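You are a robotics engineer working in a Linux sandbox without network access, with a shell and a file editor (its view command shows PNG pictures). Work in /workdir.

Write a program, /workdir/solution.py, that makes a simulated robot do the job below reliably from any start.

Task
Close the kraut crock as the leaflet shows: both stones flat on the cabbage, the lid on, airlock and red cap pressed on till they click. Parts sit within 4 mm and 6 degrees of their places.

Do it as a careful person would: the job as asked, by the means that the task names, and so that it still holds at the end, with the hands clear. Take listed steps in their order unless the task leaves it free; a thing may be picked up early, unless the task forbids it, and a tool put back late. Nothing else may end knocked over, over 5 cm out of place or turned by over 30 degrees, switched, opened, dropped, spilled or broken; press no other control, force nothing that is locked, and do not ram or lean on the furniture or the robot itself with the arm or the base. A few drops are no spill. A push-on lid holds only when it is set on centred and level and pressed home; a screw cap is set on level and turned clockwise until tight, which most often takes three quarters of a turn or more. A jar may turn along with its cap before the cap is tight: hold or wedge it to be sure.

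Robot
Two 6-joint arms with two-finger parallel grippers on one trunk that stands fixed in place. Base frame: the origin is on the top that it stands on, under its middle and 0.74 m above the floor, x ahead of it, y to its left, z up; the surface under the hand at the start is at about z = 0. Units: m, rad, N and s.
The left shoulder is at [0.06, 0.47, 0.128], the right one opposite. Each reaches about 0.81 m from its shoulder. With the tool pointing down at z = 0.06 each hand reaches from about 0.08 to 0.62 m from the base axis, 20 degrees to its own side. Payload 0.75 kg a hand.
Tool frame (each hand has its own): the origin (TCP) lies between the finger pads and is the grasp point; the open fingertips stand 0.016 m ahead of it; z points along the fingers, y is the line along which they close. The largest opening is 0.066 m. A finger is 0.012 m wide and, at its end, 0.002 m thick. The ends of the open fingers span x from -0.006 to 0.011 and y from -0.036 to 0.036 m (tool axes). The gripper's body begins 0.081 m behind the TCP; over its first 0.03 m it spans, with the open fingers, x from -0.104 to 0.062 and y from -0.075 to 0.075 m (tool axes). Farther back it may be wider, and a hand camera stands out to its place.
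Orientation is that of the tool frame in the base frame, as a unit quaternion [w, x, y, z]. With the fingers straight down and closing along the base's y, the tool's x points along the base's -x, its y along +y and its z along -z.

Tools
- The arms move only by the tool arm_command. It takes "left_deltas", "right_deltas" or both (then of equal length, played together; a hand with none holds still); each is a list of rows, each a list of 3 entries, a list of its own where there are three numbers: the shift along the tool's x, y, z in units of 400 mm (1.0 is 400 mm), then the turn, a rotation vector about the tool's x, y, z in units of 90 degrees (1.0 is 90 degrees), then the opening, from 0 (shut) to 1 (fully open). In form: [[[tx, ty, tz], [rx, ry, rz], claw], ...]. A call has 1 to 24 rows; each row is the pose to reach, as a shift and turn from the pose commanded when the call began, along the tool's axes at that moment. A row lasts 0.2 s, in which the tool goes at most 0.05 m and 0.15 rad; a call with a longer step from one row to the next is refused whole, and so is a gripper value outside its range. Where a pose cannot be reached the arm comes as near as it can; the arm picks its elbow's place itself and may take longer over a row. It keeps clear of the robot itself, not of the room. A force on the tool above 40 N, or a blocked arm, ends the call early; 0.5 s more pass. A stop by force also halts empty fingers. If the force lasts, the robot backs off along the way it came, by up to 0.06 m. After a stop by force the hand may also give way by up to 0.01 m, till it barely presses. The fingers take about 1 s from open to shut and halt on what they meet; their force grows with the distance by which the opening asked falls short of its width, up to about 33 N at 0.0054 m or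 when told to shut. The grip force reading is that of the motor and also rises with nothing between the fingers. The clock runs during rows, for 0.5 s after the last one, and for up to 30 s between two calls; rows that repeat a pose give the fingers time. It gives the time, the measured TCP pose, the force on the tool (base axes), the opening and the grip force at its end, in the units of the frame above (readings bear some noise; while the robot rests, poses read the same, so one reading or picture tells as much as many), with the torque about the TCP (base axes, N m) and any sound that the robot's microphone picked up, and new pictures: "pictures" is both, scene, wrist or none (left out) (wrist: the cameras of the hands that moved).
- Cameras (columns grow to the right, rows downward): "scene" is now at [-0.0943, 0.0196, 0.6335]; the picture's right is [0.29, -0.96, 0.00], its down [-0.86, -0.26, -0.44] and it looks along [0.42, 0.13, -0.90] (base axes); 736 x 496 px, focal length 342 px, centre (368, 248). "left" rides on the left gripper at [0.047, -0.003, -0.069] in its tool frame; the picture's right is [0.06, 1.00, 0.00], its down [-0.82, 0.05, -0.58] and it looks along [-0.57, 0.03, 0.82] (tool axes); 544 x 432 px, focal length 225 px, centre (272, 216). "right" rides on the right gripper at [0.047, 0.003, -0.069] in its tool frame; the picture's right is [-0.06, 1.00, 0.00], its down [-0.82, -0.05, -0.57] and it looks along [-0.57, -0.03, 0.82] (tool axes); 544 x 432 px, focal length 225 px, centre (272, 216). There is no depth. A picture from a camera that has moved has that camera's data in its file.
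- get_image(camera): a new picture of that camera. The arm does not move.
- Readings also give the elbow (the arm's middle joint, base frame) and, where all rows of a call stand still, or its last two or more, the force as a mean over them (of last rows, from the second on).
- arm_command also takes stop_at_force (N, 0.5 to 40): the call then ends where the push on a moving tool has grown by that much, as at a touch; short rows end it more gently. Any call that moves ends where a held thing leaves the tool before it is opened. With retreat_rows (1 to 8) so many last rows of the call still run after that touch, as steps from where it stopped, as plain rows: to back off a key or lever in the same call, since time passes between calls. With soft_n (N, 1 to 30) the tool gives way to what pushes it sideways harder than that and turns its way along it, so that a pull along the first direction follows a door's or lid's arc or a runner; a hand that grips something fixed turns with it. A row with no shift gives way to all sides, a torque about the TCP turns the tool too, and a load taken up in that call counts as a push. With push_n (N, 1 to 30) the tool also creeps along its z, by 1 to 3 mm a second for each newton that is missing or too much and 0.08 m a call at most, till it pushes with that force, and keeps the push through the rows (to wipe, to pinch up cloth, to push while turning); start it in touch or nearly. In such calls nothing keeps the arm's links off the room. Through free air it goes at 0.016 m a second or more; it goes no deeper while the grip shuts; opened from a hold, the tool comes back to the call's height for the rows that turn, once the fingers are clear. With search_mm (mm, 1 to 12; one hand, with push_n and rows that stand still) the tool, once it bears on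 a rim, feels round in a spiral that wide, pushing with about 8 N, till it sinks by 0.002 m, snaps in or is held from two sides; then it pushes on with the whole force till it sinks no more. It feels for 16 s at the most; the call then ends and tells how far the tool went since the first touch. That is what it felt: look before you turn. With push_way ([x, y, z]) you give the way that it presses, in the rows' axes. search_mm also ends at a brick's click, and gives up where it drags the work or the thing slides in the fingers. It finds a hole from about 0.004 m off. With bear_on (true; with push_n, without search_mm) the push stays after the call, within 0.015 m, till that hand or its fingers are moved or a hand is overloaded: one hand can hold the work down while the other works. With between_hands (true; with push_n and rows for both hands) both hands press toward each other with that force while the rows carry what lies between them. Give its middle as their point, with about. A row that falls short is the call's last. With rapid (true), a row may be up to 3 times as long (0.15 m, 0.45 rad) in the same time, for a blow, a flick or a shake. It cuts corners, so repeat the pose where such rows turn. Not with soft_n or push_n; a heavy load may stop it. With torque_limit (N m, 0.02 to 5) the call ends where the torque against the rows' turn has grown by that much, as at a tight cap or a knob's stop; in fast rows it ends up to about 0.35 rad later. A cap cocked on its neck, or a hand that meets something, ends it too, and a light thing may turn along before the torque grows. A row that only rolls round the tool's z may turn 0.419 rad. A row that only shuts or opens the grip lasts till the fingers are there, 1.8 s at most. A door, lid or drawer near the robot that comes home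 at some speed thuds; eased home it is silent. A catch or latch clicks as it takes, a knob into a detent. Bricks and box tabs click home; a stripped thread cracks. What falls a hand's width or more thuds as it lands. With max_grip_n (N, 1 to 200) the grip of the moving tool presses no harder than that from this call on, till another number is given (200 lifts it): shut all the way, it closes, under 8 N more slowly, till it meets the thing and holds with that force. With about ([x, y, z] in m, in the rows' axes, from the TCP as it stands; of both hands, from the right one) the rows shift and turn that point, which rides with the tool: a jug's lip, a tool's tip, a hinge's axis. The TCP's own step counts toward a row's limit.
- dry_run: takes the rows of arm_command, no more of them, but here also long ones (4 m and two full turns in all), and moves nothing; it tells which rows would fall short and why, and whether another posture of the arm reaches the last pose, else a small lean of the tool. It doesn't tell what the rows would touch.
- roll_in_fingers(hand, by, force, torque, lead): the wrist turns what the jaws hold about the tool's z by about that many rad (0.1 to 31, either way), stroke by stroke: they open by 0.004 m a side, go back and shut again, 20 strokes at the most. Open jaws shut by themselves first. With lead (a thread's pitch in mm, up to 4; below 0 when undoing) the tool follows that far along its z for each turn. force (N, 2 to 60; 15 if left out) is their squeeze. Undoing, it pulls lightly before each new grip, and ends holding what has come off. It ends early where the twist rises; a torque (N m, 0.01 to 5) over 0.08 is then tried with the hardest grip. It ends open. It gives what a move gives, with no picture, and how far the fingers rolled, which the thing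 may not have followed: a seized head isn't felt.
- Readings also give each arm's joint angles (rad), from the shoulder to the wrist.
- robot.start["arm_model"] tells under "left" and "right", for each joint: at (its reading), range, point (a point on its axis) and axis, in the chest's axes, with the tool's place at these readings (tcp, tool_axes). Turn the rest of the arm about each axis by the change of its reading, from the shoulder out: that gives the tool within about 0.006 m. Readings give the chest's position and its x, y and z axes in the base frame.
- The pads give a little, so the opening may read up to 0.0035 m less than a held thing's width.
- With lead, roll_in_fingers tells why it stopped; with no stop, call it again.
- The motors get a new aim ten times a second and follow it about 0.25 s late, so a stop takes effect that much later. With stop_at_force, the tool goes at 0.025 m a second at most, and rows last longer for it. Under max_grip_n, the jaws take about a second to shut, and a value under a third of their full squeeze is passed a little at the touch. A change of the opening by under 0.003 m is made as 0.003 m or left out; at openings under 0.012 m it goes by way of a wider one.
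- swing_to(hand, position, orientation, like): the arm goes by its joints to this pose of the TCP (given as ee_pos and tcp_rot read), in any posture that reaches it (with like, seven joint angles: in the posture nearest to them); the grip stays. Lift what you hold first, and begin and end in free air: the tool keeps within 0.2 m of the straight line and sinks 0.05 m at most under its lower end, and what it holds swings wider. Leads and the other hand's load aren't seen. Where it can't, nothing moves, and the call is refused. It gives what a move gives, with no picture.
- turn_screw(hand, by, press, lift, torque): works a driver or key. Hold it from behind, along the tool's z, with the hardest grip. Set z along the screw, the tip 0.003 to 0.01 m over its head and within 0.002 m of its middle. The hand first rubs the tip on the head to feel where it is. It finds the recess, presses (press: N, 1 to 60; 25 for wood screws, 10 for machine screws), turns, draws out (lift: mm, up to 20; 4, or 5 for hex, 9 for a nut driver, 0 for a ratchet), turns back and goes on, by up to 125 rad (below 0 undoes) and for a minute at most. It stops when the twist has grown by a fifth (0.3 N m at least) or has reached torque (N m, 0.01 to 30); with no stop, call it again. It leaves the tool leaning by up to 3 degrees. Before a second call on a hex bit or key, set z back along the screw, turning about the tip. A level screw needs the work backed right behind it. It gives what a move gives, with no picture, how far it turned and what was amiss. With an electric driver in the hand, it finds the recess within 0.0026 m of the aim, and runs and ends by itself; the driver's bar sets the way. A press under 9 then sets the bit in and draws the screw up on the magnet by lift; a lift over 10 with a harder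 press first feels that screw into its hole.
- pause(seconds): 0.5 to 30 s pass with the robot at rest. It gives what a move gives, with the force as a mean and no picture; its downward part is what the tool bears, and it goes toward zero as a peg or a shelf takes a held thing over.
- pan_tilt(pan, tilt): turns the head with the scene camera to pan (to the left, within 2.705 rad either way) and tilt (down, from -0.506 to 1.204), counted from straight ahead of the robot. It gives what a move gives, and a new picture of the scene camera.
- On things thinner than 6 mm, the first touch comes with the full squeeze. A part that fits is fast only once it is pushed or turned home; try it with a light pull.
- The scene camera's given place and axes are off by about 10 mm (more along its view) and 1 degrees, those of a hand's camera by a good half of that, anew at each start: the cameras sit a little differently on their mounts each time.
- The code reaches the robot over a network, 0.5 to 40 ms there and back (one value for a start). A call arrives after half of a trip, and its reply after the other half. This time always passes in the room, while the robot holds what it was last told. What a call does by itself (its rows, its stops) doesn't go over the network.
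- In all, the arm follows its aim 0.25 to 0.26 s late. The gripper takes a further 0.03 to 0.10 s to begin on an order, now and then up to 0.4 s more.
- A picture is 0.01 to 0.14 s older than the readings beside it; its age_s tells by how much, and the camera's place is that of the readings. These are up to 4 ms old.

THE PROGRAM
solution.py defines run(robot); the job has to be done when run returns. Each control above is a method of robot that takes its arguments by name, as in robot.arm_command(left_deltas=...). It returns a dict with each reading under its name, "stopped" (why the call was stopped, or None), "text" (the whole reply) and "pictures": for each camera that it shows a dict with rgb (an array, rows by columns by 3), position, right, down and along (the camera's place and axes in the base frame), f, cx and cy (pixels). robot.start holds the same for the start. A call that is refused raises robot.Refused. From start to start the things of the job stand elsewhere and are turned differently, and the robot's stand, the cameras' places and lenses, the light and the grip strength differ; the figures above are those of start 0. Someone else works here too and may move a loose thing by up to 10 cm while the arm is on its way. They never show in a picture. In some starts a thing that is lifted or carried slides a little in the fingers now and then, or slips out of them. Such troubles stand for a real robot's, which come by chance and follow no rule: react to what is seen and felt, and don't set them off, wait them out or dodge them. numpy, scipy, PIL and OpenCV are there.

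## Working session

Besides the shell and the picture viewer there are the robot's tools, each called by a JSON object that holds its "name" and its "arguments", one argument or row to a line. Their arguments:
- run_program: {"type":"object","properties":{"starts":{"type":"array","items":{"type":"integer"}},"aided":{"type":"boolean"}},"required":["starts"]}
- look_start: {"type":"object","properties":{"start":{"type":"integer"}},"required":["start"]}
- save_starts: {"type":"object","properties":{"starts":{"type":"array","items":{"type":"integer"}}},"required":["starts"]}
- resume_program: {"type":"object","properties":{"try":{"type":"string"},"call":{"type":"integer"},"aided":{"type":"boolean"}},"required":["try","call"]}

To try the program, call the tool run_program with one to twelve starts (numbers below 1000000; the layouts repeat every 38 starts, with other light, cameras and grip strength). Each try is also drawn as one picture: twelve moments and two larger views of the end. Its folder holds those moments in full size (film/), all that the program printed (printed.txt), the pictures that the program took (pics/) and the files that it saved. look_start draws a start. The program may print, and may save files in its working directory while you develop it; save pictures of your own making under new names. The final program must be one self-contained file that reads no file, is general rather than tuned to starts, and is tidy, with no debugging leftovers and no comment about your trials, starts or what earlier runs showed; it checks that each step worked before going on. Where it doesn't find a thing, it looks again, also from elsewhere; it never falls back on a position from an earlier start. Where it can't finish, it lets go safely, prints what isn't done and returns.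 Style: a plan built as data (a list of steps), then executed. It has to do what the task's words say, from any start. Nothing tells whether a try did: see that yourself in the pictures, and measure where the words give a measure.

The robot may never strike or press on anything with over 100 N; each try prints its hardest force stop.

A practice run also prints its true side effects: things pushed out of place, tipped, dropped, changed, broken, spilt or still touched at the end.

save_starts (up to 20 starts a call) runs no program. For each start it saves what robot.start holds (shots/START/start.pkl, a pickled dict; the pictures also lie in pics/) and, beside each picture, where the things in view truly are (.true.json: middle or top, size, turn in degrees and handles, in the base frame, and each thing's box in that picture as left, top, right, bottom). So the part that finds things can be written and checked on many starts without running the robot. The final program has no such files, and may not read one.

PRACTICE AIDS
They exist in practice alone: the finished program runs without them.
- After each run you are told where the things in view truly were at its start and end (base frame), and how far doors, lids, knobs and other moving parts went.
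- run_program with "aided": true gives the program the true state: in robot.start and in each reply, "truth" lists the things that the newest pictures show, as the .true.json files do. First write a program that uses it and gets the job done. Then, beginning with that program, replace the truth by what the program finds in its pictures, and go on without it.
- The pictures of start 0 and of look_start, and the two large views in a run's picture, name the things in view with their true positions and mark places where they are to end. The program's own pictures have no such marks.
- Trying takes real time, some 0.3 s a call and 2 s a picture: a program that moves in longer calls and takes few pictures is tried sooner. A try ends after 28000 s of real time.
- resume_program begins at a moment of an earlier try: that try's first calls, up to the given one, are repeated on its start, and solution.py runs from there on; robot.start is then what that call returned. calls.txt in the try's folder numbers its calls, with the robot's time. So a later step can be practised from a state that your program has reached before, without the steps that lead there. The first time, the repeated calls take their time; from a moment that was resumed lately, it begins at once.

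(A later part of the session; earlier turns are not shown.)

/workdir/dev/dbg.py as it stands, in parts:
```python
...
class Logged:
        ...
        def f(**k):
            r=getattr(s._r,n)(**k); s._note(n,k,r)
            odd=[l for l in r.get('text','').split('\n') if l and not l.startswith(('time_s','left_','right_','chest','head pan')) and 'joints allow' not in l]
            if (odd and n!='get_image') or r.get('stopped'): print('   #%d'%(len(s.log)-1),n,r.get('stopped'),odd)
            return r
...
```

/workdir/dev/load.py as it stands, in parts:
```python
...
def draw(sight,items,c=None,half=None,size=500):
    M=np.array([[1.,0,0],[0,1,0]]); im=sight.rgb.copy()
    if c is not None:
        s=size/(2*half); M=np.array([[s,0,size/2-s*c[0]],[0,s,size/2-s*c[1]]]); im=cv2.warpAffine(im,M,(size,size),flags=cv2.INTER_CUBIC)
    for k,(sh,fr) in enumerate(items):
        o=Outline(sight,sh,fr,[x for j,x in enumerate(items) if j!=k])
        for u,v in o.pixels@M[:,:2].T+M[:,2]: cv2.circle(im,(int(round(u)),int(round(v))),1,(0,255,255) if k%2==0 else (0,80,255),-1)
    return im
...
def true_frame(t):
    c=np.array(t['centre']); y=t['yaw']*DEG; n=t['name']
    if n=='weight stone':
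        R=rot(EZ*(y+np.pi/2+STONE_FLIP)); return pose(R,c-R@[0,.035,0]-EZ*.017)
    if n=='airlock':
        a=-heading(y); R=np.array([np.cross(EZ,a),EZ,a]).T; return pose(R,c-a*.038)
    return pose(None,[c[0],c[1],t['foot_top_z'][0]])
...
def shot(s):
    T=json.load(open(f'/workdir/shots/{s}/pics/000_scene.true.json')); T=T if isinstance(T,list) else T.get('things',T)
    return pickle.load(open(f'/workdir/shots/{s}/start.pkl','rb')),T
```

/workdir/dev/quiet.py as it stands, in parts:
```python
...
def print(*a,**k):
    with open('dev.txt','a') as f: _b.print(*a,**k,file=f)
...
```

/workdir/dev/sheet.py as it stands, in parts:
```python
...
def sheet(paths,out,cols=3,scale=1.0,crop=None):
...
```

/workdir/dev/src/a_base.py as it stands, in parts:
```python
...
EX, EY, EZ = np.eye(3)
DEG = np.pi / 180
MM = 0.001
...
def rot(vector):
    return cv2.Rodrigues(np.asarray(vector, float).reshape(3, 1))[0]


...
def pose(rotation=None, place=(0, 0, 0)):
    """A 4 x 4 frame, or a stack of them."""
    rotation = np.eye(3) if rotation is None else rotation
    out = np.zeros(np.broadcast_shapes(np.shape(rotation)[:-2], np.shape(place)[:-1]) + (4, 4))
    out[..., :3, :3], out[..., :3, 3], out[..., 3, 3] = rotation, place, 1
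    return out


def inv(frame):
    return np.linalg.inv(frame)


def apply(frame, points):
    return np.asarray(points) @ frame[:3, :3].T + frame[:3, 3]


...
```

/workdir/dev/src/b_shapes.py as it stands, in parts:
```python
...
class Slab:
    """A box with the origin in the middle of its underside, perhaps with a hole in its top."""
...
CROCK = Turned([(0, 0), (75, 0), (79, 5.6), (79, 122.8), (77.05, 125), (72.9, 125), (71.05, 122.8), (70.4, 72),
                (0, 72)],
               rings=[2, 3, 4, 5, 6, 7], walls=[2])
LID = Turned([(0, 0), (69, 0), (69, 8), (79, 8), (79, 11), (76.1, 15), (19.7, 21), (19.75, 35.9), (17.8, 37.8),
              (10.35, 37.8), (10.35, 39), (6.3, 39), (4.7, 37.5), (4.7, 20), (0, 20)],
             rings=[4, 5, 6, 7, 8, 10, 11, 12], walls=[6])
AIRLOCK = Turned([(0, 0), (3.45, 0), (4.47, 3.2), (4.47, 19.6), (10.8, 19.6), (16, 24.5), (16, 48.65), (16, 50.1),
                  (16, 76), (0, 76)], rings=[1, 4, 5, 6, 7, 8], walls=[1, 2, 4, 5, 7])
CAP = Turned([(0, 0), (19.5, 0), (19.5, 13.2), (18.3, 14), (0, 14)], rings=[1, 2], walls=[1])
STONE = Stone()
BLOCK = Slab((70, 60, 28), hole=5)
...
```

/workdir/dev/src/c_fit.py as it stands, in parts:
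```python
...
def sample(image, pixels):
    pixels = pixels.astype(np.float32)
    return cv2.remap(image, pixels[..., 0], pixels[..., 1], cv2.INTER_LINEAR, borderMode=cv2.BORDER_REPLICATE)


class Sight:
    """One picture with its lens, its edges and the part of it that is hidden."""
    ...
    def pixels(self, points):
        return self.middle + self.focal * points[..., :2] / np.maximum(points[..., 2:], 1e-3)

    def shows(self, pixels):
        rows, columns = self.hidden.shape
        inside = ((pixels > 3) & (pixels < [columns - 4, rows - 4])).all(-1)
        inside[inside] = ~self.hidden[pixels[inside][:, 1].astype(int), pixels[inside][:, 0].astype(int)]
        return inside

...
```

```bash
cd /workdir/dev; cat src/e_belief.py src/f_rig.py
```

```text
# ---------------------------------------------------------------- what is known of where things are

def both_ways(rotation):
    return np.kron(np.eye(2), rotation)


def sigmas(shift, turn):
    """Standard deviations of a twist, from millimetres and degrees (one number or three for each)."""
    return np.r_[np.broadcast_to(shift, 3) * MM, np.broadcast_to(turn, 3) * DEG]


class Belief:
    """A Kalman filter over a tree of frames: links, cameras and parts. The root, None, is the table.

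    Each frame lies in its parent at told @ fix. told comes from readings, fix is learnt from pictures.
    """

    def __init__(self):
        self.parent, self.told, self.fix, self.slot = {}, {}, {}, {}
        self.covariance = np.zeros((0, 0))

    def put(self, name, parent, told, spread=np.zeros(6)):
        """Enter a frame anew, with the standard deviations spread in its own axes."""
        if name not in self.slot:
            self.slot[name] = slice(len(self.covariance), len(self.covariance) + 6)
            self.covariance = np.pad(self.covariance, (0, 6))
        self.parent[name], self.told[name], self.fix[name] = parent, told, np.eye(4)
        self.fade(name, 0, spread)

    def line(self, name):
        return [] if name is None else self.line(self.parent[name]) + [name]

    def where(self, name, viewer=None):
        frame = np.eye(4) if viewer is None else inv(self.where(viewer))
        for link in self.line(name):
            frame = frame @ self.told[link] @ self.fix[link]
        return frame

    def _jacobian(self, name, viewer):
        """How the twist of name against viewer, in the viewer's axes, depends on the errors of all frames."""
        origin, jacobian = self.where(name)[:3, 3], np.zeros((6, len(self.covariance)))
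        for sign, end in ((1, name), (-1, viewer)):
            frame = np.eye(4)
            for link in self.line(end):
                frame = frame @ self.told[link] @ self.fix[link]
                block = both_ways(frame[:3, :3])
                block[:3, 3:] = np.cross(frame[:3, :3].T, origin - frame[:3, 3]).T
                jacobian[:, self.slot[link]] += sign * block
        return both_ways(self.where(viewer)[:3, :3].T) @ jacobian

    def spread(self, name, viewer=None):
        jacobian = self._jacobian(name, viewer)
        return jacobian @ self.covariance @ jacobian.T

    def loosen(self, name, spread):
        """Allow for a move of name in its parent, with these standard deviations in the table's axes."""
        turn = both_ways(self.where(name)[:3, :3].T) * spread
        self.covariance[self.slot[name], self.slot[name]] += turn @ turn.T

    def fade(self, name, keep, spread):
        """Keep only a share of what was learnt about a frame whose error wanders within spread."""
        slot = self.slot[name]
        self.fix[name] = nudged(np.eye(4), keep * twist_between(np.eye(4), self.fix[name]))
        self.covariance[slot] *= keep
        self.covariance[:, slot] *= keep
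        self.covariance[slot, slot] += (1 - keep ** 2) * np.diag(spread ** 2)

    def attach(self, name, parent):
        """From now on name moves with parent."""
        local, change = self.where(name, parent), np.eye(len(self.covariance))
        change[self.slot[name]] = both_ways(local[:3, :3].T) @ self._jacobian(name, parent)
        self.covariance = change @ self.covariance @ change.T
        self.parent[name], self.told[name], self.fix[name] = parent, local, np.eye(4)

    def surprise(self, name, viewer, match):
        """The squared distance, in standard deviations, of a match from what was expected."""
        twist = twist_between(self.where(name, viewer), match.frame)
        spread = self.spread(name, viewer) + FIT_NOISE
        return twist @ np.linalg.solve(np.eye(6) + match.information @ spread, match.information @ twist)

    def learn(self, name, viewer, match):
        soften = inv(np.eye(6) + match.information @ FIT_NOISE)
        information, pull, total = soften @ match.information, soften @ match.pull, 0 * self.covariance[0]
        for _ in range(2):
            jacobian = self._jacobian(name, viewer)
            shared = self.covariance @ jacobian.T
            gain = shared @ inv(np.eye(6) + information @ jacobian @ shared)
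            miss = twist_between(self.where(name, viewer), match.frame) + jacobian @ total
            step = gain @ (information @ miss + pull) - total
            total += step
            for link, slot in self.slot.items():
                self.fix[link] = self.fix[link] @ nudged(np.eye(4), step[slot])
        self.covariance -= gain @ information @ shared.T
        self.covariance = (self.covariance + self.covariance.T) / 2


FIT_NOISE = np.diag(sigmas(0.2, 0.15) ** 2)


# ---------------------------------------------------------------- the robot: hands and cameras

FULL_OPENING = 0.066
JOINT_ERRORS = (1.5, 0.5, 0.5, 3, 2, 3)
WANDER = sigmas(1.0, 0.3)


class Trouble(Exception):
    """A step did not go as planned."""


class Hand:
    """One arm with its gripper: joints is what it reads, aim what it was last told."""

    def __init__(self, rig, name, start):
        self.rig, self.belief, self.name, self.camera = rig, rig.belief, name, name + ' camera'
        self.arm = Arm(np.add(start['arm_model'][name]['point'][1], start['chest position']))
        self.joints = np.delete(start[name + '_joint angles'], 2)
        self.load, self.opening, self.asked = 0.0, FULL_OPENING, FULL_OPENING
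        self.aim = self.arm.aim(self.joints, 0, self.load)
        self.links = [f'{name} link {k}' for k in range(6)]
        for link, parent, axis, error in zip(self.links, [None] + self.links, JOINT_AXES, JOINT_ERRORS):
            shift, skew = (0.4, 0.1) if parent else (2, 0.3)
            self.belief.put(link, parent, np.eye(4), sigmas(shift, skew + np.eye(3)[axis] * error))
        self.belief.put(name, self.links[-1], LINK_TO_TOOL, WANDER)
        self.read(start)
        mount = inv(self.tool) @ camera_frame(start['pictures'][name])
        self.belief.put(self.camera, name, mount, sigmas(5, 0.45))

    @property
    def tool(self):
        return self.belief.where(self.name)

    def read(self, reply):
        turn = Rotation.from_quat(np.roll(reply[self.name + '_tcp_rot'], -1)).as_matrix()
        joints = np.delete(reply[self.name + '_joint angles'], 2)
        miss = twist_between(self.arm.tool(joints), pose(turn, reply[self.name + '_ee_pos']))
        joints = joints + self.arm.correction(joints, miss, 0.01)
        self.belief.fade(self.name, np.exp(-norm(joints - self.joints)), WANDER)
        self.belief.told.update(zip(self.links, self.arm.links(joints)))
        self.joints, self.opening = joints, reply[self.name + '_opening']

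    def joints_for(self, tool, joints):
        """The readings, near joints, at which the tool truly stands as given."""
        for _ in range(12):
            frames = [link @ self.belief.fix[name] for name, link in zip(self.links, self.arm.links(joints))]
            reached = np.linalg.multi_dot(frames + [LINK_TO_TOOL, self.belief.fix[self.name]])
            joints = joints + self.arm.correction(joints, twist_between(reached, tool), 0.02)
        return joints

    def play(self, aims, **options):
        """Send these joint angles, one set for each row, and return the reply."""
        start = inv(self.arm.tool(self.aim))
        rows = [[(step[:3, 3] / 0.4).tolist(), (rotvec(step[:3, :3]) * 2 / np.pi).tolist(), self.asked / FULL_OPENING]
                for step in start @ self.arm.tool(np.array(aims))]
        reply = self.rig.call('arm_command', **{self.name + '_deltas': rows}, **options)
        self.aim = self.joints if reply['stopped'] else aims[-1]
        return reply

    def _paced(self, corners, speed):
        """Joint angles along the corners, a row apart, easing in and out."""
        dense = np.vstack([np.linspace(a, b, 40) for a, b in zip(corners, corners[1:])])
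        tools = self.arm.tool(dense)
        shifts = np.linalg.norm(np.diff(tools[:, :3, 3], axis=0), axis=1)
        turns = np.linalg.norm(np.diff(tools[:, :3, :3], axis=0), axis=(1, 2)) / np.sqrt(2)
        swings = abs(np.diff(dense, axis=0)).max(1)
        clock = np.r_[0, np.cumsum(np.max([shifts / (0.2 * speed), turns / 0.115, swings / 0.15], axis=0) + 1e-9)]
        count = int(np.ceil(clock[-1] + min(2, clock[-1])))
        strides = np.minimum(np.minimum(np.arange(1, count + 1), np.arange(count, 0, -1)), 3)
        times = np.cumsum(strides) / strides.sum() * clock[-1]
        return np.array([np.interp(times, clock, column) for column in dense.T]).T

    def follow(self, corners, speed=0.15, **options):
        """Move through free air by way of these joint angles."""
        path = self._paced([self.joints, *corners], speed)
        trends = np.diff([self.joints, *path], axis=0) * len(path)
        aims = [self.arm.aim(joints, trend, self.load) for joints, trend in zip(path, trends)]
        for part in np.array_split(aims + aims[-1:], 1 + len(aims) // 24):
            reply = self.play(part, **options)
            if reply['stopped']:
                raise Trouble(f'the {self.name} hand was stopped: {reply["stopped"]}')
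        self.aim = self.aim - 0.4 * np.clip(path[-1] - self.joints, -0.02, 0.02)

    def move(self, tool, speed=0.08, **options):
        """Move the tool along a short straight line."""
        start, corners = self.tool, [self.joints]
        for share in (0.25, 0.5, 0.75, 1):
            corners.append(self.joints_for(nudged(start, share * twist_between(start, tool)), corners[-1]))
        self.follow(corners[1:], speed, **options)

    def grip(self, opening, **options):
        self.asked = float(np.clip(opening, 0, FULL_OPENING))
        self.play([self.arm.aim(self.joints, 0, self.load)] * 8, **options)


class Rig:
    """The robot, and what is believed about it and the things around it."""

    def __init__(self, robot):
        self.robot, self.belief, self.reply = robot, Belief(), robot.start
        self.hands = [Hand(self, name, robot.start) for name in ('left', 'right')]
        self.belief.put('scene camera', None, np.eye(4), sigmas((8, 8, 14), 1))

    def call(self, control, **arguments):
        try:
            self.reply = getattr(self.robot, control)(**arguments)
        except self.robot.Refused as refusal:
            raise Trouble(f'{control} was refused: {refusal}') from refusal
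        for hand in self.hands:
            hand.read(self.reply)
        return self.reply

    def picture(self, camera):
        return self.robot.get_image(camera=camera)['pictures'][camera]

    def calibrate(self, hand):
        """Learn from the outline of the fingers how the hand's camera sits."""
        sight = Sight(self.picture(hand.name), darks_only=True)
        pair = hand.name, hand.camera
        match = fit(sight, Fingers(hand.opening), self.belief.where(*pair), self.belief.spread(*pair))
        if match.quality > 0.55:
            self.belief.learn(*pair, match)
        return match.quality > 0.55

    def hand_sight(self, hand):
        sight = Sight(self.picture(hand.name))
        sight.camera = hand.camera
        sight.hidden = Fingers(hand.opening).shadow(sight, self.belief.where(hand.name, hand.camera))
        return sight

    def scene_sight(self):
        sight = Sight(self.picture('scene'))
        sight.camera = 'scene camera'
        self.belief.told[sight.camera] = sight.told
        return sight
```

```bash
cd /workdir/dev; cat build.sh dbg.py quiet.py load.py e3lib.py e5.py pics.py
```

```text
#!/bin/bash
# usage: build.sh [extra dev files...]
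cd /workdir/dev; cat src/*.py "$@" > ../solution.py; python -m py_compile ../solution.py

# ---- development only
import pickle as _pk
class Logged:
    def __init__(s, robot):
        s._r=robot; s.Refused=robot.Refused; s.start=robot.start; s.log=[]; s.truth={}; s._note('start',{},robot.start)
    def _note(s,n,k,r):
        for t in r.get('truth') or []: s.truth[t['name']]=t
        s.last=r; r=dict(r)
        r['pictures']={c:{**p,'rgb':cv2.imencode('.png',np.asarray(p['rgb']))[1]} for c,p in (r.get('pictures') or {}).items()}
        _pk.dump((n,k,r),open('log%03d.pkl'%(len(s.log)//60),'ab')); s.log.append(n)
    def __getattr__(s,n):
        def f(**k):
            r=getattr(s._r,n)(**k); s._note(n,k,r)
            odd=[l for l in r.get('text','').split('\n') if l and not l.startswith(('time_s','left_','right_','chest','head pan')) and 'joints allow' not in l]
            if (odd and n!='get_image') or r.get('stopped'): print('   #%d'%(len(s.log)-1),n,r.get('stopped'),odd)
            return r
        return f
np.set_printoptions(linewidth=200,suppress=True,precision=1)
U6=np.array([MM]*3+[DEG]*3)
def true_frame(t):
    c=np.array(t['centre']); y=t['yaw']*DEG; n=t['name']
    if n=='weight stone':
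        R=rot(EZ*y); return pose(R,c-R@[0,.035,0]-EZ*.017)
    if n=='airlock' and t['tilt']>45:
        a=-heading(y); R=np.array([np.cross(EZ,a),EZ,a]).T; return pose(R,c-a*.038)
    return pose(rot(EZ*y) if n in('drilled block','kraut crock leaflet') else None,[c[0],c[1],t['foot_top_z'][0]])
import builtins as _b, traceback as _tb
def print(*a,**k):
    with open('dev.txt','a') as f: _b.print(*a,**k,file=f)
_run=run
def run(robot):
    try: _run(robot)
    except Exception as e: print(_tb.format_exc()); _b.print('EXC',repr(e)[:150])
import glob,pickle,time,sys
for _f in sorted(glob.glob('/workdir/dev/src/*.py')): exec(compile(open(_f).read(),_f,'exec'))
from sheet import sheet
np.set_printoptions(linewidth=200,suppress=True,precision=3)
U6=np.array([MM]*3+[DEG]*3)
def qR(q): return Rotation.from_quat([q[1],q[2],q[3],q[0]]).as_matrix()
def told_tool(r,h): return pose(qR(r[h+'_tcp_rot']),r[h+'_ee_pos'])
def draw(sight,items,c=None,half=None,size=500):
    M=np.array([[1.,0,0],[0,1,0]]); im=sight.rgb.copy()
    if c is not None:
        s=size/(2*half); M=np.array([[s,0,size/2-s*c[0]],[0,s,size/2-s*c[1]]]); im=cv2.warpAffine(im,M,(size,size),flags=cv2.INTER_CUBIC)
    for k,(sh,fr) in enumerate(items):
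        o=Outline(sight,sh,fr,[x for j,x in enumerate(items) if j!=k])
        for u,v in o.pixels@M[:,:2].T+M[:,2]: cv2.circle(im,(int(round(u)),int(round(v))),1,(0,255,255) if k%2==0 else (0,80,255),-1)
    return im
def camspread(frame,st,sr):
    G=np.eye(6); p=frame[:3,3]; G[:3,3:]=np.array([[0,p[2],-p[1]],[-p[2],0,p[0]],[p[1],-p[0],0]])
    return G@np.diag([st**2]*3+[sr**2]*3)@G.T
def mount_of(r,h):
    si=Sight(r['pictures'][h],True); g=inv(si.told)@told_tool(r,h)
    return fit(si,Fingers(r[h+'_opening']),g,camspread(g,5*MM,.45*DEG)).frame
def hand_sight(r,h,tool):
    si=Sight(r['pictures'][h]); si.hidden=Fingers(r[h+'_opening']).shadow(si,tool); return si
def true_frame(t):
    c=np.array(t['centre']); y=t['yaw']*DEG; n=t['name']
    if n=='weight stone':
        R=rot(EZ*(y+np.pi/2+STONE_FLIP)); return pose(R,c-R@[0,.035,0]-EZ*.017)
    if n=='airlock':
        a=-heading(y); R=np.array([np.cross(EZ,a),EZ,a]).T; return pose(R,c-a*.038)
    return pose(None,[c[0],c[1],t['foot_top_z'][0]])
STONE_FLIP=-np.pi/2
def shape_bundle(obs,make,par,sched=(2.5,2,1.5,1.5,1.5),fixed=()):
    """obs: list of [sight,frame]"""
    free=[k for k in par if k not in fixed]; nf=len(free); par=dict(par)
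    for reach in sched:
        sh=make(par); sh2=[make({**par,k:par[k]+.002}) for k in free]; H=np.eye(nf)/1.5**2; g=np.zeros(nf); keep=[]; Q=[]
        for ob in obs:
            si,fr=ob; o=Outline(si,sh,fr,[]); eye=inv(fr)[:3,3]; sp=5*max(fr[2,3],.07)/si.focal
            A=apply(fr,sh.edges(eye,sp)[0]); idx=[int(np.argmin(np.abs(A-p).sum(1))) for p in o.points]
            Js=np.zeros((len(idx),nf))
            for j,s2 in enumerate(sh2):
                B=apply(fr,s2.edges(eye,sp)[0])
                if len(B)==len(A): Js[:,j]=((si.pixels(B[idx])-o.pixels)*o.normals).sum(1)/.002
            Js[abs(Js)>20]=0
            off,cl=si.nearest_edges(o.pixels,o.normals,reach); w=cl/(1+(off/(reach/1.5))**2)**2/.35**2; Q.append(np.mean(np.sqrt(cl)*np.exp(-(off/.9)**2)))
            Jp=o.jacobian; Hp=np.linalg.inv(Jp.T@(Jp*w[:,None])+np.diag([1e4]*3+[1e3]*3)); C=Js.T@(Jp*w[:,None])
            H+=Js.T@(Js*w[:,None])-C@Hp@C.T; gp=Jp.T@(w*off); g+=Js.T@(w*off)-C@Hp@gp; keep.append((Hp,C,gp))
        d=np.linalg.solve(H,g)
        for j,k in enumerate(free): par[k]+=d[j]
        for ob,(Hp,C,gp) in zip(obs,keep): ob[1]=nudged(ob[1],Hp@(gp-C.T@d))
    sd=np.sqrt(np.diag(np.linalg.inv(H)))
    print(' '.join(f'{k}={par[k]:.2f}({sd[j]:.2f})' for j,k in enumerate(free)),'q',np.round(np.percentile(Q,[0,25,50,100]),2))
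    return par
def readlog(run):
    L=[]
    for f in sorted(glob.glob(f'/workdir/runs/{run}/log[0-9]*.pkl')):
        f=open(f,'rb')
        while True:
            try: L.append(pickle.load(f))
            except EOFError: break
    for n,k,r in L:
        for p in r['pictures'].values(): p['rgb']=cv2.imdecode(p['rgb'],1)
    return L
import json
def shot(s):
    T=json.load(open(f'/workdir/shots/{s}/pics/000_scene.true.json')); T=T if isinstance(T,list) else T.get('things',T)
    return pickle.load(open(f'/workdir/shots/{s}/start.pkl','rb')),T
SHAPES={'crock':CROCK,'lid':LID,'airlock':AIRLOCK,'cap':CAP,'stone 1':STONE,'stone 2':STONE}
DOWN=np.diag([-1.,1,-1])
def outward(hand,p,tilt,az=0):
    return pose(rot(EZ*(bearing(p-hand.arm.shoulder)+az))@rot(-EY*tilt)@DOWN,p)
def see(rig,sight,names,loose=(3,2)):
    b=rig.belief
    for n in names:
        g=b.where(n,sight.camera); S=b.spread(n,sight.camera)*2+np.diag(sigmas(*loose)**2)
        m=fit(sight,SHAPES[n],g,S,[(SHAPES[o],b.where(o,sight.camera)) for o in SHAPES if o!=n])
        if m.count: print('    see',len(rig.robot.log)-1,sight.camera[:5],n,'q %.2f n %d sur %.1f'%(m.quality,m.count,b.surprise(n,sight.camera,m)),twist_between(g,m.frame)/U6)
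        if m.quality>.5: b.learn(n,sight.camera,m)
    return m.quality>.5
def travel(hand,*tools):
    hand.follow([hand.joints_for(T,hand.arm.solve(T)) for T in tools])
    print('  travel miss',twist_between(tools[-1],hand.tool)/U6)
def mv(hand,T,**k):
    hand.move(T,**k); print('  move miss',twist_between(T,hand.tool)/U6,'F',np.array(hand.rig.reply[hand.name+'_wrist_force']),'open %.1f'%(hand.opening*1e3),hand.rig.reply[hand.name+'_grasp_force'])
def setup(robot):
    robot=Logged(robot); rig=Rig(robot); k=0
    for t in robot.start['truth']:
        n={'kraut crock':'crock','crock lid':'lid','airlock':'airlock','airlock cap':'cap'}.get(t['name'])
        if t['name']=='weight stone': k+=1; n=f'stone {k}'
        if n:
            rig.belief.put(n,None,true_frame(t)); rig.belief.loosen(n,sigmas((3,3,0),(0,0,3 if n[0] in 'sa' else 0)))
    print([rig.calibrate(h) for h in rig.hands])
    return rig
def pick(rig,h,n,G,w):
    b=rig.belief
    T=b.where(n)@G; travel(h,shifted(backed(T,.08),EZ*.08),backed(T,.08))
    for d in (.03,0,0):
        if not see(rig,rig.hand_sight(h),[n]):
            old=b.where(n); rig.call('pause',seconds=1); rig.picture('scene'); T=true_frame(rig.robot.truth[TRUE[n]])
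            if n in('lid','cap'): T[:3,:3]=old[:3,:3]
            b.put(n,None,T); b.loosen(n,sigmas((3,3,0),(0,0,3 if n[0] in 'sa' else 0))); return pick(rig,h,n,G,w)
        mv(h,backed(b.where(n)@G,d))
    see(rig,rig.hand_sight(h),[n]); print(' before grip',twist_between(G,b.where(h.name,n))/U6)
    h.grip(0); print(' grip',h.opening,rig.reply[h.name+'_grasp_force']); b.attach(n,h.name); b.loosen(n,sigmas(1,1))
    see(rig,rig.hand_sight(h),[n]); print(' after grip',twist_between(G,b.where(h.name,n))/U6)
    h.load={'lid':4,'airlock':.2,'cap':.05}.get(n,2.7); mv(h,shifted(h.tool,EZ*.04)); b.loosen(n,sigmas(1,2)); b.fade(h.name,.5,WANDER)
    see(rig,rig.hand_sight(h),[n]); print(' after lift',twist_between(G,b.where(h.name,n))/U6); tell(rig,n)
TRUE={'crock':'kraut crock','lid':'crock lid','airlock':'airlock','cap':'airlock cap','stone 1':'weight stone','stone 2':'weight stone'}
CEN={'crock':(0,0,.0625),'lid':(0,0,.0195),'airlock':(0,0,.038),'cap':(0,0,.007),'stone 1':(0,.035,.017),'stone 2':(0,.035,.017)}
def tell(rig,*names):
    for n in names:
        W=rig.belief.where(n); c=apply(W,CEN[n]); ts=[t for t in rig.robot.last.get('truth') or [] if t['name']==TRUE[n]]
        if ts:
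            t=min(ts,key=lambda t:norm(t['centre']-c)); print('    TRUE',n,np.array(t['centre'])*1e3,'tilt',t['tilt'],'| belief-true',(c-t['centre'])*1e3,'tilt %.1f'%(tilt_of(W)/DEG))
def lower(rig,h,n,onto,goal,heights):
    b=rig.belief
    for z in heights:
        mv(h,shifted(b.where(onto)@goal,EZ*z*MM)@b.where(h.name,n),speed=.05); b.loosen(n,sigmas(.3,.5))
        see(rig,rig.hand_sight(h),[n,onto]); print(' at',z,twist_between(b.where(onto)@goal,b.where(n))/U6); tell(rig,n,onto)
def push(rig,R,n,onto,goal,G,forces):
    b=rig.belief; J=R.arm.jacobian(R.joints)
    for f in forces:
        T=b.where(onto)@goal@b.where('right',n); q=R.joints_for(shifted(T,EZ*(R.tool[2,3]-T[2,3])),R.joints)
        aim=R.arm.aim(q,R.arm.correction(q,np.r_[0,0,-.02*(f>0),0,0,0],.01),-f)
        r=R.play(list(np.linspace(R.aim,aim,5)[1:])+[aim]*3)
        W=np.r_[r.get('right_mean force',r['right_wrist_force']),r['right_moment']]
        print(' PUSH',f,'miss',(R.joints-q)*1e3,'W',W); b.loosen(n,sigmas(.5,1)); b.fade('right',.8,WANDER)
        see(rig,rig.hand_sight(R),[n,onto]); print(' at',twist_between(b.where(onto)@goal,b.where(n))/U6,'in hand',twist_between(G,b.where('right',n))/U6); tell(rig,n,onto)
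def run(robot):
    rig=setup(robot); b=rig.belief; L,R=rig.hands; K=b.where('crock')
    travel(L,outward(L,K[:3,3]+[0,.20,.24],.8,-.3))
    see(rig,rig.hand_sight(L),['crock']); see(rig,rig.hand_sight(R),['crock','lid'])
    n='lid'; S=b.where(n); G=inv(S)@outward(R,S[:3,3]+EZ*.031,.3)@pose(None,[-.0025,0,-.009])
    pick(rig,R,n,G,.0395)
    goal=pose((outward(R,K[:3,3],.3)@inv(G))[:3,:3],[0,0,.117])
    travel(R,shifted(R.tool,EZ*.24)); rig.picture('left'); travel(R,shifted(b.where('crock')@goal@G,EZ*.05)); rig.picture('left')
    lower(rig,R,n,'crock',goal,[30,15,15,5]); R.load=-1; lower(rig,R,n,'crock',goal,[0]); R.load=0
    R.grip(.066); b.attach(n,'crock'); b.loosen(n,sigmas(1,1)); mv(R,backed(R.tool,.06)); see(rig,rig.hand_sight(R),[n]); tell(rig,n,'crock')
    n='airlock'; G=pose(np.array([-EZ,EX,-EY]).T@rot(EY*.45),[0,0,.052])@pose(None,[-.002,0,-.004])
    pick(rig,R,n,G,.032)
    goal=pose(b.where('lid')[:3,:3].T@(outward(R,K[:3,3],np.pi/2-.45,.4)@inv(G))[:3,:3],[0,0,.039-.0196])
    goal=pose(rot(EZ*bearing(goal[:3,0])),goal[:3,3])
    travel(R,shifted(R.tool,EZ*.12)); travel(R,shifted(b.where('lid')@goal@G,EZ*.1))
    print('q',R.joints.round(2).tolist())
    lower(rig,R,n,'lid',goal,[45,28,25,25]); rig.picture('left'); lower(rig,R,n,'lid',goal,[17,12])
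    rig.picture('left'); rig.picture('scene')
    push(rig,R,n,'lid',goal,G,(2,4,6,9,12,16,20,25,0))
    R.grip(.066); b.attach(n,'lid'); b.loosen(n,sigmas(1,1)); mv(R,backed(R.tool,.06)); see(rig,rig.hand_sight(R),[n,'lid']); tell(rig,n,'lid')
    n='cap'; S=b.where(n); G=inv(S)@outward(R,S[:3,3]+EZ*.0105,.35)@pose(None,[-.0025,0,-.009])
    pick(rig,R,n,G,.039)
    goal=pose(b.where('airlock')[:3,:3].T@(outward(R,K[:3,3],.35)@inv(G))[:3,:3],[0,0,.066]); goal=pose(rot(EZ*bearing(goal[:3,0])),goal[:3,3])
    travel(R,shifted(R.tool,EZ*.24)); rig.picture('left'); travel(R,shifted(b.where('airlock')@goal@G,EZ*.05)); rig.picture('left')
    lower(rig,R,n,'airlock',goal,[35,18,15,15]); rig.picture('left'); lower(rig,R,n,'airlock',goal,[9])
    push(rig,R,n,'airlock',goal,G,(2,4,6,9,12,16,20,25,0)); rig.picture('left')
    R.grip(.066); b.attach(n,'airlock'); b.loosen(n,sigmas(1,1)); mv(R,backed(R.tool,.05)); see(rig,rig.hand_sight(R),[n,'airlock']); tell(rig,n,'airlock'); rig.picture('left')
from load import *
L=readlog(sys.argv[1]); ims=[]
want=[int(a) for a in sys.argv[4:]]
for i,(n,k,r) in enumerate(L):
    for c,p in r['pictures'].items():
        if (not want and i) or i in want:
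            im=p['rgb'].copy(); cv2.putText(im,f'{i} {c}',(4,16),0,.55,(0,255,255),2); ims.append(im)
sheet(ims,'/tmp/s.png',int(sys.argv[2]),float(sys.argv[3]))
```

```bash
cd /workdir; cat shots/0/pics/000_scene.true.json | head -c 3500; echo; cat layouts.txt | head -45; cat dev/t16.py; cat dev/sheet.py; ls runs
```

```text
{"time_s": 0.0, "things": [{"name": "kraut crock", "centre": [0.352, 0.06, 0.063], "size": [0.158, 0.158, 0.125], "yaw": 107.0, "tilt": 0, "foot_top_z": [0.0, 0.125], "box": [367, 128, 449, 224]}, {"name": "weight stone", "centre": [0.283, 0.25, 0.017], "size": [0.136, 0.066, 0.034], "yaw": -168.0, "tilt": 0, "foot_top_z": [0.0, 0.034], "box": [293, 169, 328, 223]}, {"name": "weight stone", "centre": [0.26, 0.419, 0.017], "size": [0.136, 0.066, 0.034], "yaw": -109.0, "tilt": 0, "foot_top_z": [0.0, 0.034], "box": [206, 170, 259, 212]}, {"name": "crock lid", "centre": [0.272, -0.157, 0.02], "size": [0.158, 0.158, 0.039], "yaw": -69.0, "tilt": 0, "foot_top_z": [0.0, 0.039], "box": [456, 214, 533, 284]}, {"name": "airlock", "centre": [0.107, -0.252, 0.016], "size": [0.032, 0.032, 0.076], "yaw": -172.0, "tilt": 90, "foot_top_z": [0.0, 0.032], "box": [525, 314, 546, 359]}, {"name": "airlock cap", "centre": [0.026, -0.097, 0.007], "size": [0.039, 0.039, 0.014], "yaw": 143.0, "tilt": 0, "foot_top_z": [0.0, 0.014], "box": [431, 345, 454, 368]}, {"name": "kraut crock leaflet", "centre": [0.58, 0.198, 0.133], "size": [0.42, 0.193, 0.265], "yaw": -84.0, "tilt": 0, "foot_top_z": [0.0, 0.265], "box": [281, 0, 486, 152]}, {"name": "drilled block", "centre": [0.255, -0.31, 0.014], "size": [0.07, 0.06, 0.028], "yaw": -85.0, "tilt": 0, "foot_top_z": [0.0, 0.028], "box": [549, 255, 594, 293]}]}
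0 L [0.3308, 0.2569, 0.2479] R [0.3445, -0.0675, 0.2453] [0.29, 1.117] 341.6 224.9
     airlock              [0.107, -0.252, 0.016] [0.032, 0.032, 0.076] -172.0 90
     airlock cap          [0.026, -0.097, 0.007] [0.039, 0.039, 0.014] 143.0 0
     crock lid            [0.272, -0.157, 0.02] [0.158, 0.158, 0.039] -69.0 0
     drilled block        [0.255, -0.31, 0.014] [0.07, 0.06, 0.028] -85.0 0
     kraut crock          [0.352, 0.06, 0.063] [0.158, 0.158, 0.125] 107.0 0
     kraut crock leaflet  [0.58, 0.198, 0.133] [0.42, 0.193, 0.265] -84.0 0
     weight stone         [0.26, 0.419, 0.017] [0.136, 0.066, 0.034] -109.0 0
     weight stone         [0.283, 0.25, 0.017] [0.136, 0.066, 0.034] -168.0 0
1 L [0.3033, 0.183, 0.2965] R [0.2782, -0.0752, 0.2882] [0.026, 0.984] 292.4 224.9
     airlock              [0.325, -0.16, 0.016] [0.032, 0.032, 0.076] -29.0 90
     airlock cap          [0.107, -0.06, 0.007] [0.039, 0.039, 0.014] 44.0 0
     crock lid            [0.19, -0.332, 0.02] [0.158, 0.158, 0.039] 96.0 0
     kraut crock          [0.342, 0.0, 0.063] [0.158, 0.158, 0.125] -70.0 0
     kraut crock leaflet  [0.63, -0.151, 0.133] [0.42, 0.193, 0.265] -85.0 0
     weight stone         [0.144, 0.059, 0.017] [0.136, 0.066, 0.034] -151.0 0
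     weight stone         [0.245, 0.228, 0.017] [0.136, 0.066, 0.034] -30.0 0
2 L [0.3283, 0.1299, 0.2465] R [0.3156, -0.1574, 0.2466] [-0.072, 1.061] 322.0 224.9
     airlock              [0.381, -0.47, 0.016] [0.032, 0.032, 0.076] 107.0 90
     airlock cap          [0.164, -0.384, 0.007] [0.039, 0.039, 0.014] 4.0 0
     crock lid            [0.238, -0.224, 0.02] [0.158, 0.158, 0.039] -35.0 0
     drilled block        [0.343, -0.383, 0.014] [0.07, 0.06, 0.028] -86.0 0
     kraut crock          [0.28, 0.017, 0.063] [0.158, 0.158, 0.125] 178.0 0
     kraut crock leaflet  [0.612, 0.099, 0.133] [0.42, 0.193, 0.265] -80.0 0
     weight stone         [0.19, 0.304, 0.017] [0.136, 0.066, 0.034] 145.0 0
     weight stone         [0.374, 0.223, 0.017] [0.136, 0.066, 0.034] 75.0 0
3 L [0.3275, 0.1329, 0.2458] R [0.3396, -0.0913, 0.2455] [-0.161, 1.038] 340.6 224.9
     airlock              [0.32, -0.209, 0.016] [0.032, 0.032, 0.076] -18.0 90
     airlock cap          [0.34, -0.312, 0.007] [0.039, 0.039, 0.014] 42.0 0
     crock lid            [0.165, -0.287, 0.02] [0.158, 0.158, 0.039] 21.0 0
     drilled block        [0.348, -0.443, 0.014] [0.07, 0.06, 0.028] -84.0 0
     kraut crock          [0.427, -0.036, 0.063] [0.158, 0.158, 0.125] -67.0 0
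     kraut crock leaflet  [0.654, -0.016, 0.133] [0.42, 0.193, 0.265] -89.0 0
     weight stone         [0.115, 0.011, 0.017] [0.136, 0.066, 0.034] -95.0 0
     weight stone         [0.408, 0.346, 0.017] [0.136, 0.066, 0.034] 101.0 0
4 L [0.3008, 0.1864, 0.289] R [0.3396, -0.0906, 0.2452] [-0.197, 1.133] 369.4 224.9
     airlock              [0.07, -0.166, 0.016] [0.032, 0.032, 0.076] -121.0 90
     airlock cap          [0.099, -0.309, 0.007] [0.039, 0.039, 0.014] -115.0 0
     crock lid            [0.316, -0.2, 0.02] [0.158, 0.158, 0.039] -173.0 0
     drilled block        [0.25, -0.36, 0.014] [0.07, 0.06, 0.028] -95.0 0
     kraut crock          [0.329, 0.035, 0.063] [0.158, 0.158, 0.125] -86.0 0
     kraut crock leaflet  [0.583, 0.038, 0.133] [0.42, 0.193, 0.265] -91.0 0
     weight stone         [0.106, 0.005, 0.017] [0.136, 0.066, 0.034] -92.0 0
     weight stone         [0.16, 0.229, 0.017] [0.136, 0.066, 0.034] 148.0 0
5 L [0.2891, 0.2046, 0.312] R [0.3451, -0.0653, 0.2444] [-0.028, 1.023] 327.1 224.9
from load import *
def topdown(si,z,step=.002):
    X,Y=np.meshgrid(np.arange(-.15,.75,step),np.arange(-.75,.75,step),indexing='ij')
    px=si.pixels(apply(inv(si.told),np.dstack([X,Y,0*X+z]))); return sample(si.smooth,px),si.shows(px)
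def feat(c): c=np.log(c+8); return np.stack([c[...,0]-c[...,1],c[...,1]-c[...,2],c.mean(-1)],-1)
PTS={'weight stone':[(x,y,.014) for x,y in((-.045,.015),(.045,.015),(0,.055),(0,.012),(.035,.04),(-.035,.04))],'airlock':[(0,0,z) for z in(.032,.04,.06,.066)],'airlock cap':[(0,0,.014),(.006,0,.014)],
 'crock lid':[(.055*np.cos(a),.055*np.sin(a),.017) for a in np.arange(12)*.52],'kraut crock':[(.03,0,.072),(.03,.02,.072),(.03,-.02,.072)],'drilled block':[(.02,.015,.028),(-.02,-.015,.028),(.02,-.015,.028)]}
R={k:[] for k in PTS}; W=[]; ims=[]
for s in range(38):
    r=pickle.load(open(f'../shots/{s}/start.pkl','rb')); si=Sight(r['pictures']['scene']); import json
    T=json.load(open(f'../shots/{s}/pics/000_scene.true.json')); T=T if isinstance(T,list) else T.get('things',T)
    im,ok=topdown(si,0); w=np.median(feat(im)[100:300,200:550][ok[100:300,200:550]],0); W.append(w)
    if s%4==1: ims.append((topdown(si,.014)[0]*ok[...,None]).astype(np.uint8)[::-1,::-1].copy())
    for t in T:
        if t['name'] in PTS:
            px=si.pixels(apply(inv(si.told)@true_frame(t),PTS[t['name']])); R[t['name']].append(np.median(feat(sample(si.smooth,px[None])[0]),0)-w)
np.set_printoptions(precision=2)
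print('wood',np.percentile(W,[0,10,50,90,100],axis=0).T)
for k,v in R.items(): print(k,np.percentile(v,[3,15,50,85,97],axis=0).T,sep='\n')
sheet(ims[:9],'/tmp/s.png',3,.75)
import sys
from PIL import Image, ImageDraw
def sheet(paths,out,cols=3,scale=1.0,crop=None):
    ims=[]
    for p in paths:
        im=Image.open(p).convert('RGB') if isinstance(p,str) else Image.fromarray(p)
        if crop: im=im.crop(crop)
        if scale!=1: im=im.resize((int(im.width*scale),int(im.height*scale)),Image.BICUBIC)
        if isinstance(p,str): ImageDraw.Draw(im).text((3,im.height-14),p.split('/')[-1],fill=(0,255,255))
        ims.append(im)
    w=max(i.width for i in ims); h=max(i.height for i in ims)
    W=Image.new('RGB',(w*cols,h*((len(ims)+cols-1)//cols)))
    for k,im in enumerate(ims): W.paste(im,(w*(k%cols),h*(k//cols)))
    W.save(out)
if __name__=='__main__':
    sheet(sys.argv[4:],sys.argv[1],int(sys.argv[2]),float(sys.argv[3]))
002_start1
004_start0
005_start0
006_start0
006_start2
006_start5
006_start7
007_start2
009_start18
009_start3
009_start8
009_start9
010_start14
010_start18
011_start8
011_start9
```

View /workdir/start0/pics/000_scene.png

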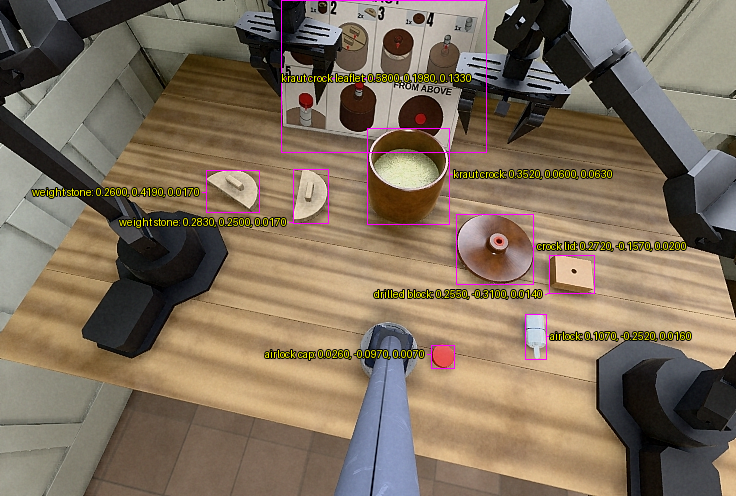

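```bash
cd /workdir/dev; sed -i "s|    return pose(None,\[c\[0\],c\[1\],t\['foot_top_z'\]\[0\]\])|    return pose(rot(EZ*y) if n in('drilled block','kraut crock leaflet') else None,[c[0],c[1],t['foot_top_z'][0]])|" load.py; cat > t17.py <<'E'
from load import *
ims=[]
for s in (1,4,13,31,7,20):
    r,T=shot(s); si=Sight(r['pictures']['scene']); it=[]
    for t in T:
        if 'leaflet' in t['name']: it.append((Slab((420,297,2)),inv(si.told)@true_frame(t)@pose(rot(EX*63*DEG),[0,-.0965,0])@pose(None,[0,.1485,0]))); print(s,t)
        if 'block' in t['name']: it.append((BLOCK,inv(si.told)@true_frame(t)))
    ims.append(draw(si,it))
sheet(ims,'/tmp/s.png',2,1)
E
python t17.py; grep leaflet ../layouts.txt | awk '{print $4,$5,$10}' | tr '\n' ' '; grep -c block ../layouts.txt
```

```text
1 {'name': 'kraut crock leaflet', 'centre': [0.63, -0.151, 0.133], 'size': [0.42, 0.193, 0.265], 'yaw': -85.0, 'tilt': 0, 'foot_top_z': [0.0, 0.265], 'box': [358, 75, 514, 196]}
4 {'name': 'kraut crock leaflet', 'centre': [0.583, 0.038, 0.133], 'size': [0.42, 0.193, 0.265], 'yaw': -91.0, 'tilt': 0, 'foot_top_z': [0.0, 0.265], 'box': [142, 0, 386, 141]}
13 {'name': 'kraut crock leaflet', 'centre': [0.608, 0.216, 0.133], 'size': [0.42, 0.193, 0.265], 'yaw': -92.0, 'tilt': 0, 'foot_top_z': [0.0, 0.265], 'box': [242, 0, 444, 138]}
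7 {'name': 'kraut crock leaflet', 'centre': [0.599, 0.0, 0.133], 'size': [0.42, 0.193, 0.265], 'yaw': -89.0, 'tilt': 0, 'foot_top_z': [0.0, 0.265], 'box': [178, 0, 392, 167]}
20 {'name': 'kraut crock leaflet', 'centre': [0.56, -0.007, 0.133], 'size': [0.42, 0.193, 0.265], 'yaw': -74.0, 'tilt': 0, 'foot_top_z': [0.0, 0.265], 'box': [296, 0, 493, 156]}
[0.58, 0.198, -84.0 [0.63, -0.151, -85.0 [0.612, 0.099, -80.0 [0.654, -0.016, -89.0 [0.583, 0.038, -91.0 [0.639, 0.024, -84.0 [0.566, 0.098, -86.0 [0.599, 0.0, -89.0 [0.62, -0.121, -85.0 [0.539, 0.013, -78.0 [0.657, -0.102, -95.0 [0.603, 0.194, -78.0 [0.633, -0.075, -103.0 [0.608, 0.216, -92.0 [0.581, 0.077, -68.0 [0.596, -0.223, -90.0 [0.605, -0.092, -74.0 [0.622, -0.108, -80.0 [0.616, 0.087, -88.0 [0.56, -0.007, -74.0 [0.537, -0.141, -87.0 [0.622, -0.037, -89.0 [0.65, -0.047, -95.0 [0.652, -0.018, -93.0 [0.563, 0.119, -85.0 [0.49, 0.201, -84.0 [0.623, -0.094, -103.0 [0.596, -0.102, -80.0 [0.627, 0.024, -98.0 [0.608, -0.112, -90.0 [0.657, -0.087, -81.0 [0.626, 0.162, -88.0 [0.635, 0.063, -85.0 [0.637, 0.018, -98.0 [0.664, -0.105, -89.0 [0.513, -0.15, -85.0 37
```

View /tmp/s.png

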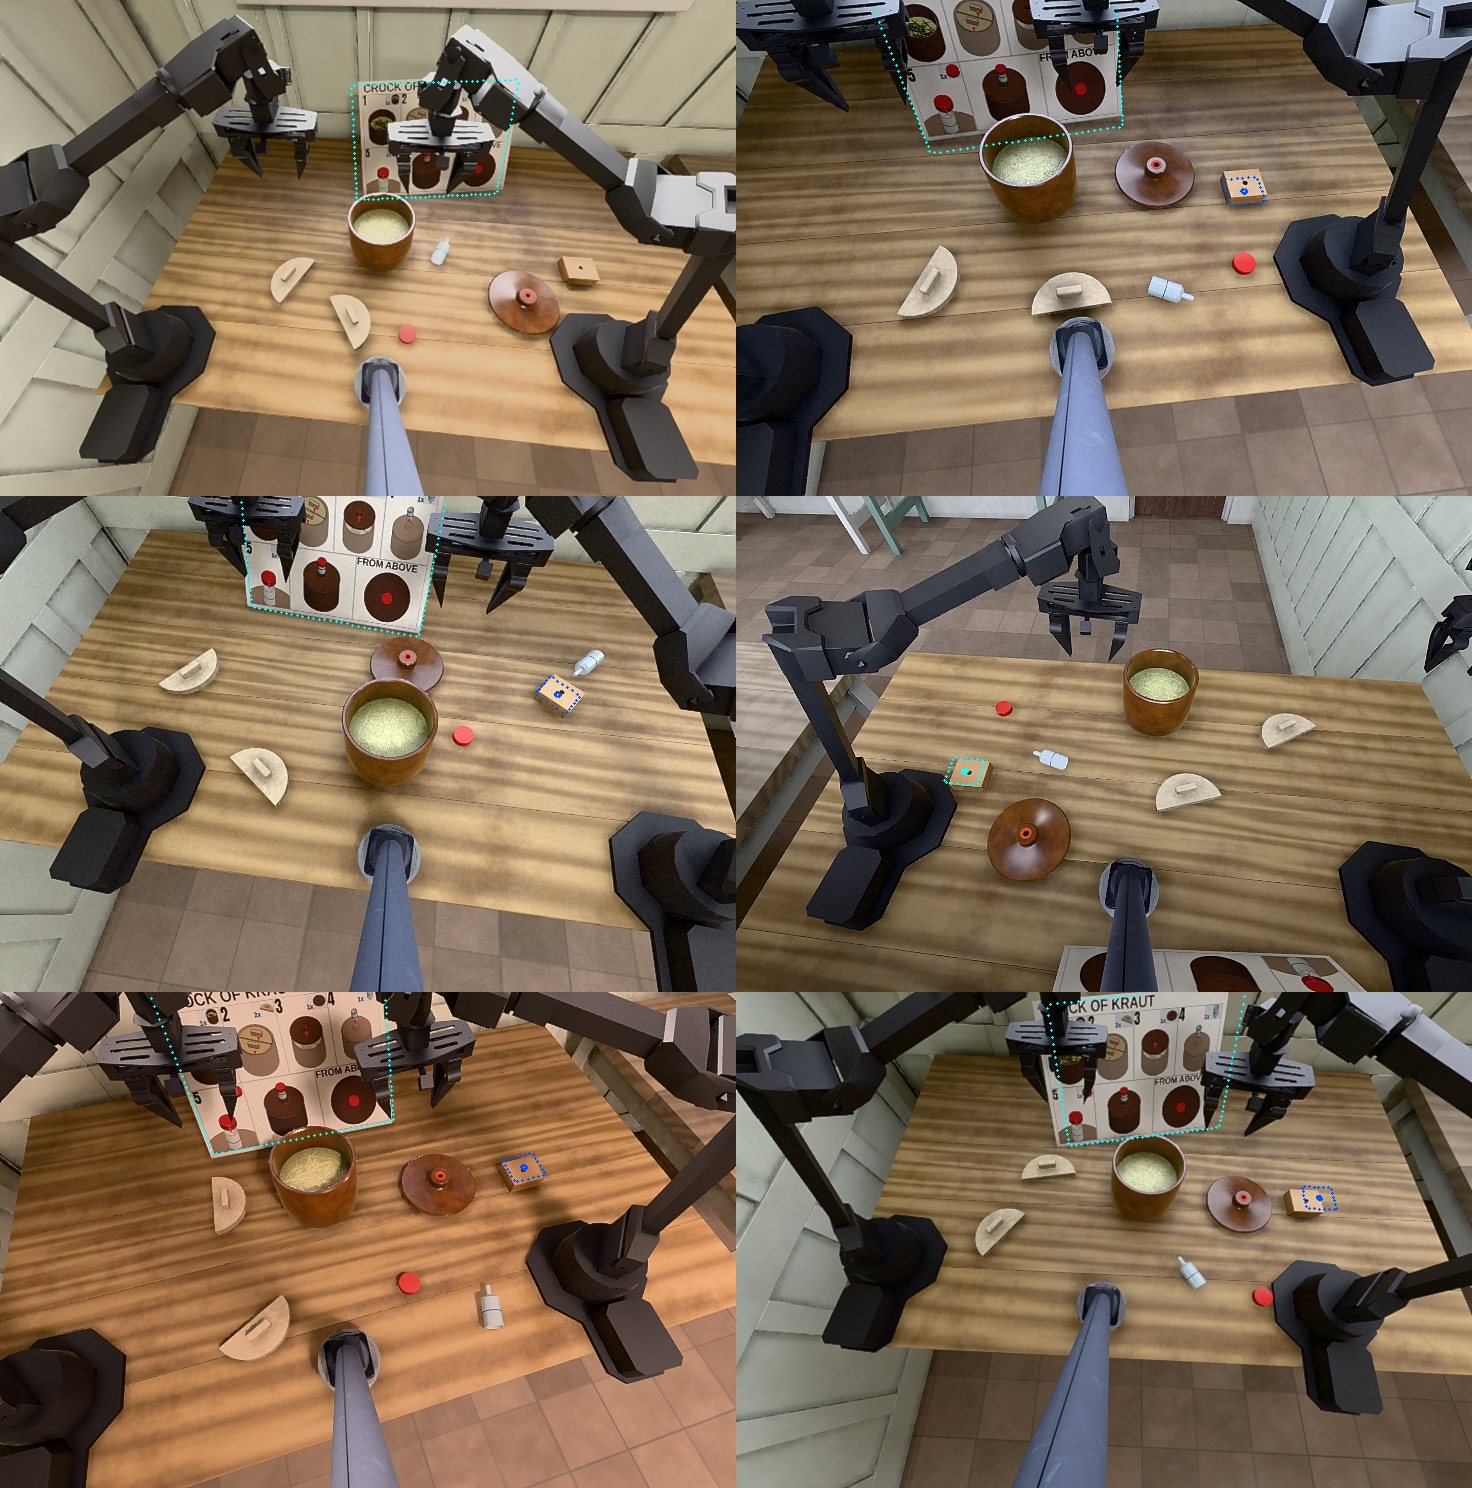

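```bash
cd /workdir/dev
cat > t18.py <<'E'
from load import *
CELL=3*MM
XS,YS=np.arange(-.2,.76,CELL),np.arange(-.75,.75,CELL)
def tints(rgb):
    c=np.log(rgb+8); return np.stack([c[...,0]-c[...,1],c[...,1]-c[...,2],c.mean(-1)],-1)
def disc(r,a0=0,a1=2*np.pi): a=np.linspace(a0,a1,32); return np.c_[np.cos(a),np.sin(a)]*r
def rect(x0,x1,y0,y1): return np.array([(x0,y0),(x1,y0),(x1,y1),(x0,y1)],float)
LIE=pose(np.array([EY,EZ,EX]).T,[-.038,0,.016])
K={'kraut crock':dict(h=72,poly=disc(70),tint=(-.17,-.03,.27),turns=[0],shape=CROCK,rest=np.eye(4)),
   'weight stone':dict(h=14,poly=disc(67.7,.03,np.pi-.03),tint=(-.09,-.13,.30),turns=np.arange(0,360,10),shape=STONE,rest=np.eye(4)),
   'crock lid':dict(h=12,poly=disc(79),tint=(.12,-.11,-.26),turns=[0],shape=LID,rest=np.eye(4)),
   'airlock':dict(h=16,poly=np.array([(-38,-5),(-16,-5),(-16,-17),(39,-17),(39,17),(-16,17),(-16,5),(-38,5)],float),tint=(-.25,-.32,.46),turns=np.arange(0,360,15),shape=AIRLOCK,rest=LIE),
   'airlock cap':dict(h=10,poly=disc(20),tint=(.65,-.27,-.05),turns=[0],shape=CAP,rest=np.eye(4)),
   'drilled block':dict(h=28,poly=rect(-35,35,-30,30),tint=(-.01,-.06,.24),turns=np.arange(0,180,10),shape=BLOCK,rest=np.eye(4)),
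   'kraut crock leaflet':dict(h=3,poly=rect(-210,210,0,60),tint=(-.15,-.25,.2),turns=np.arange(-130,-49,4),shape=Slab((420,297,2)),rest=pose(rot(EX*63*DEG))@pose(None,[0,.1485,0]))}
def overhead(si,cam,z):
    pts=np.dstack([*np.meshgrid(XS,YS),np.full((len(YS),len(XS)),z)]); px=si.pixels(apply(inv(cam),pts))
    return tints(sample(si.smooth,px)).astype(np.float32),si.shows(px)
if __name__=='__main__':
    ims=[]
    for s in (1,7,13,20):
        r,T=shot(s); si=Sight(r['pictures']['scene']); f,ok=overhead(si,si.told,.014)
        mid=ok&(abs(YS)<.35)[:,None]&(abs(XS-.22)<.2); w=np.median(f[mid],0); d=f-w
        for c,sc in ((0,.3),(1,.3),(2,.7)): ims.append(np.repeat((np.clip(d[...,c]/sc*127+128,0,255)*ok).astype(np.uint8).T[::-1,::-1,None],3,2))
    sheet(ims,'/tmp/s.png',3,1)
E
python t18.py
```

```text
(no output)
```

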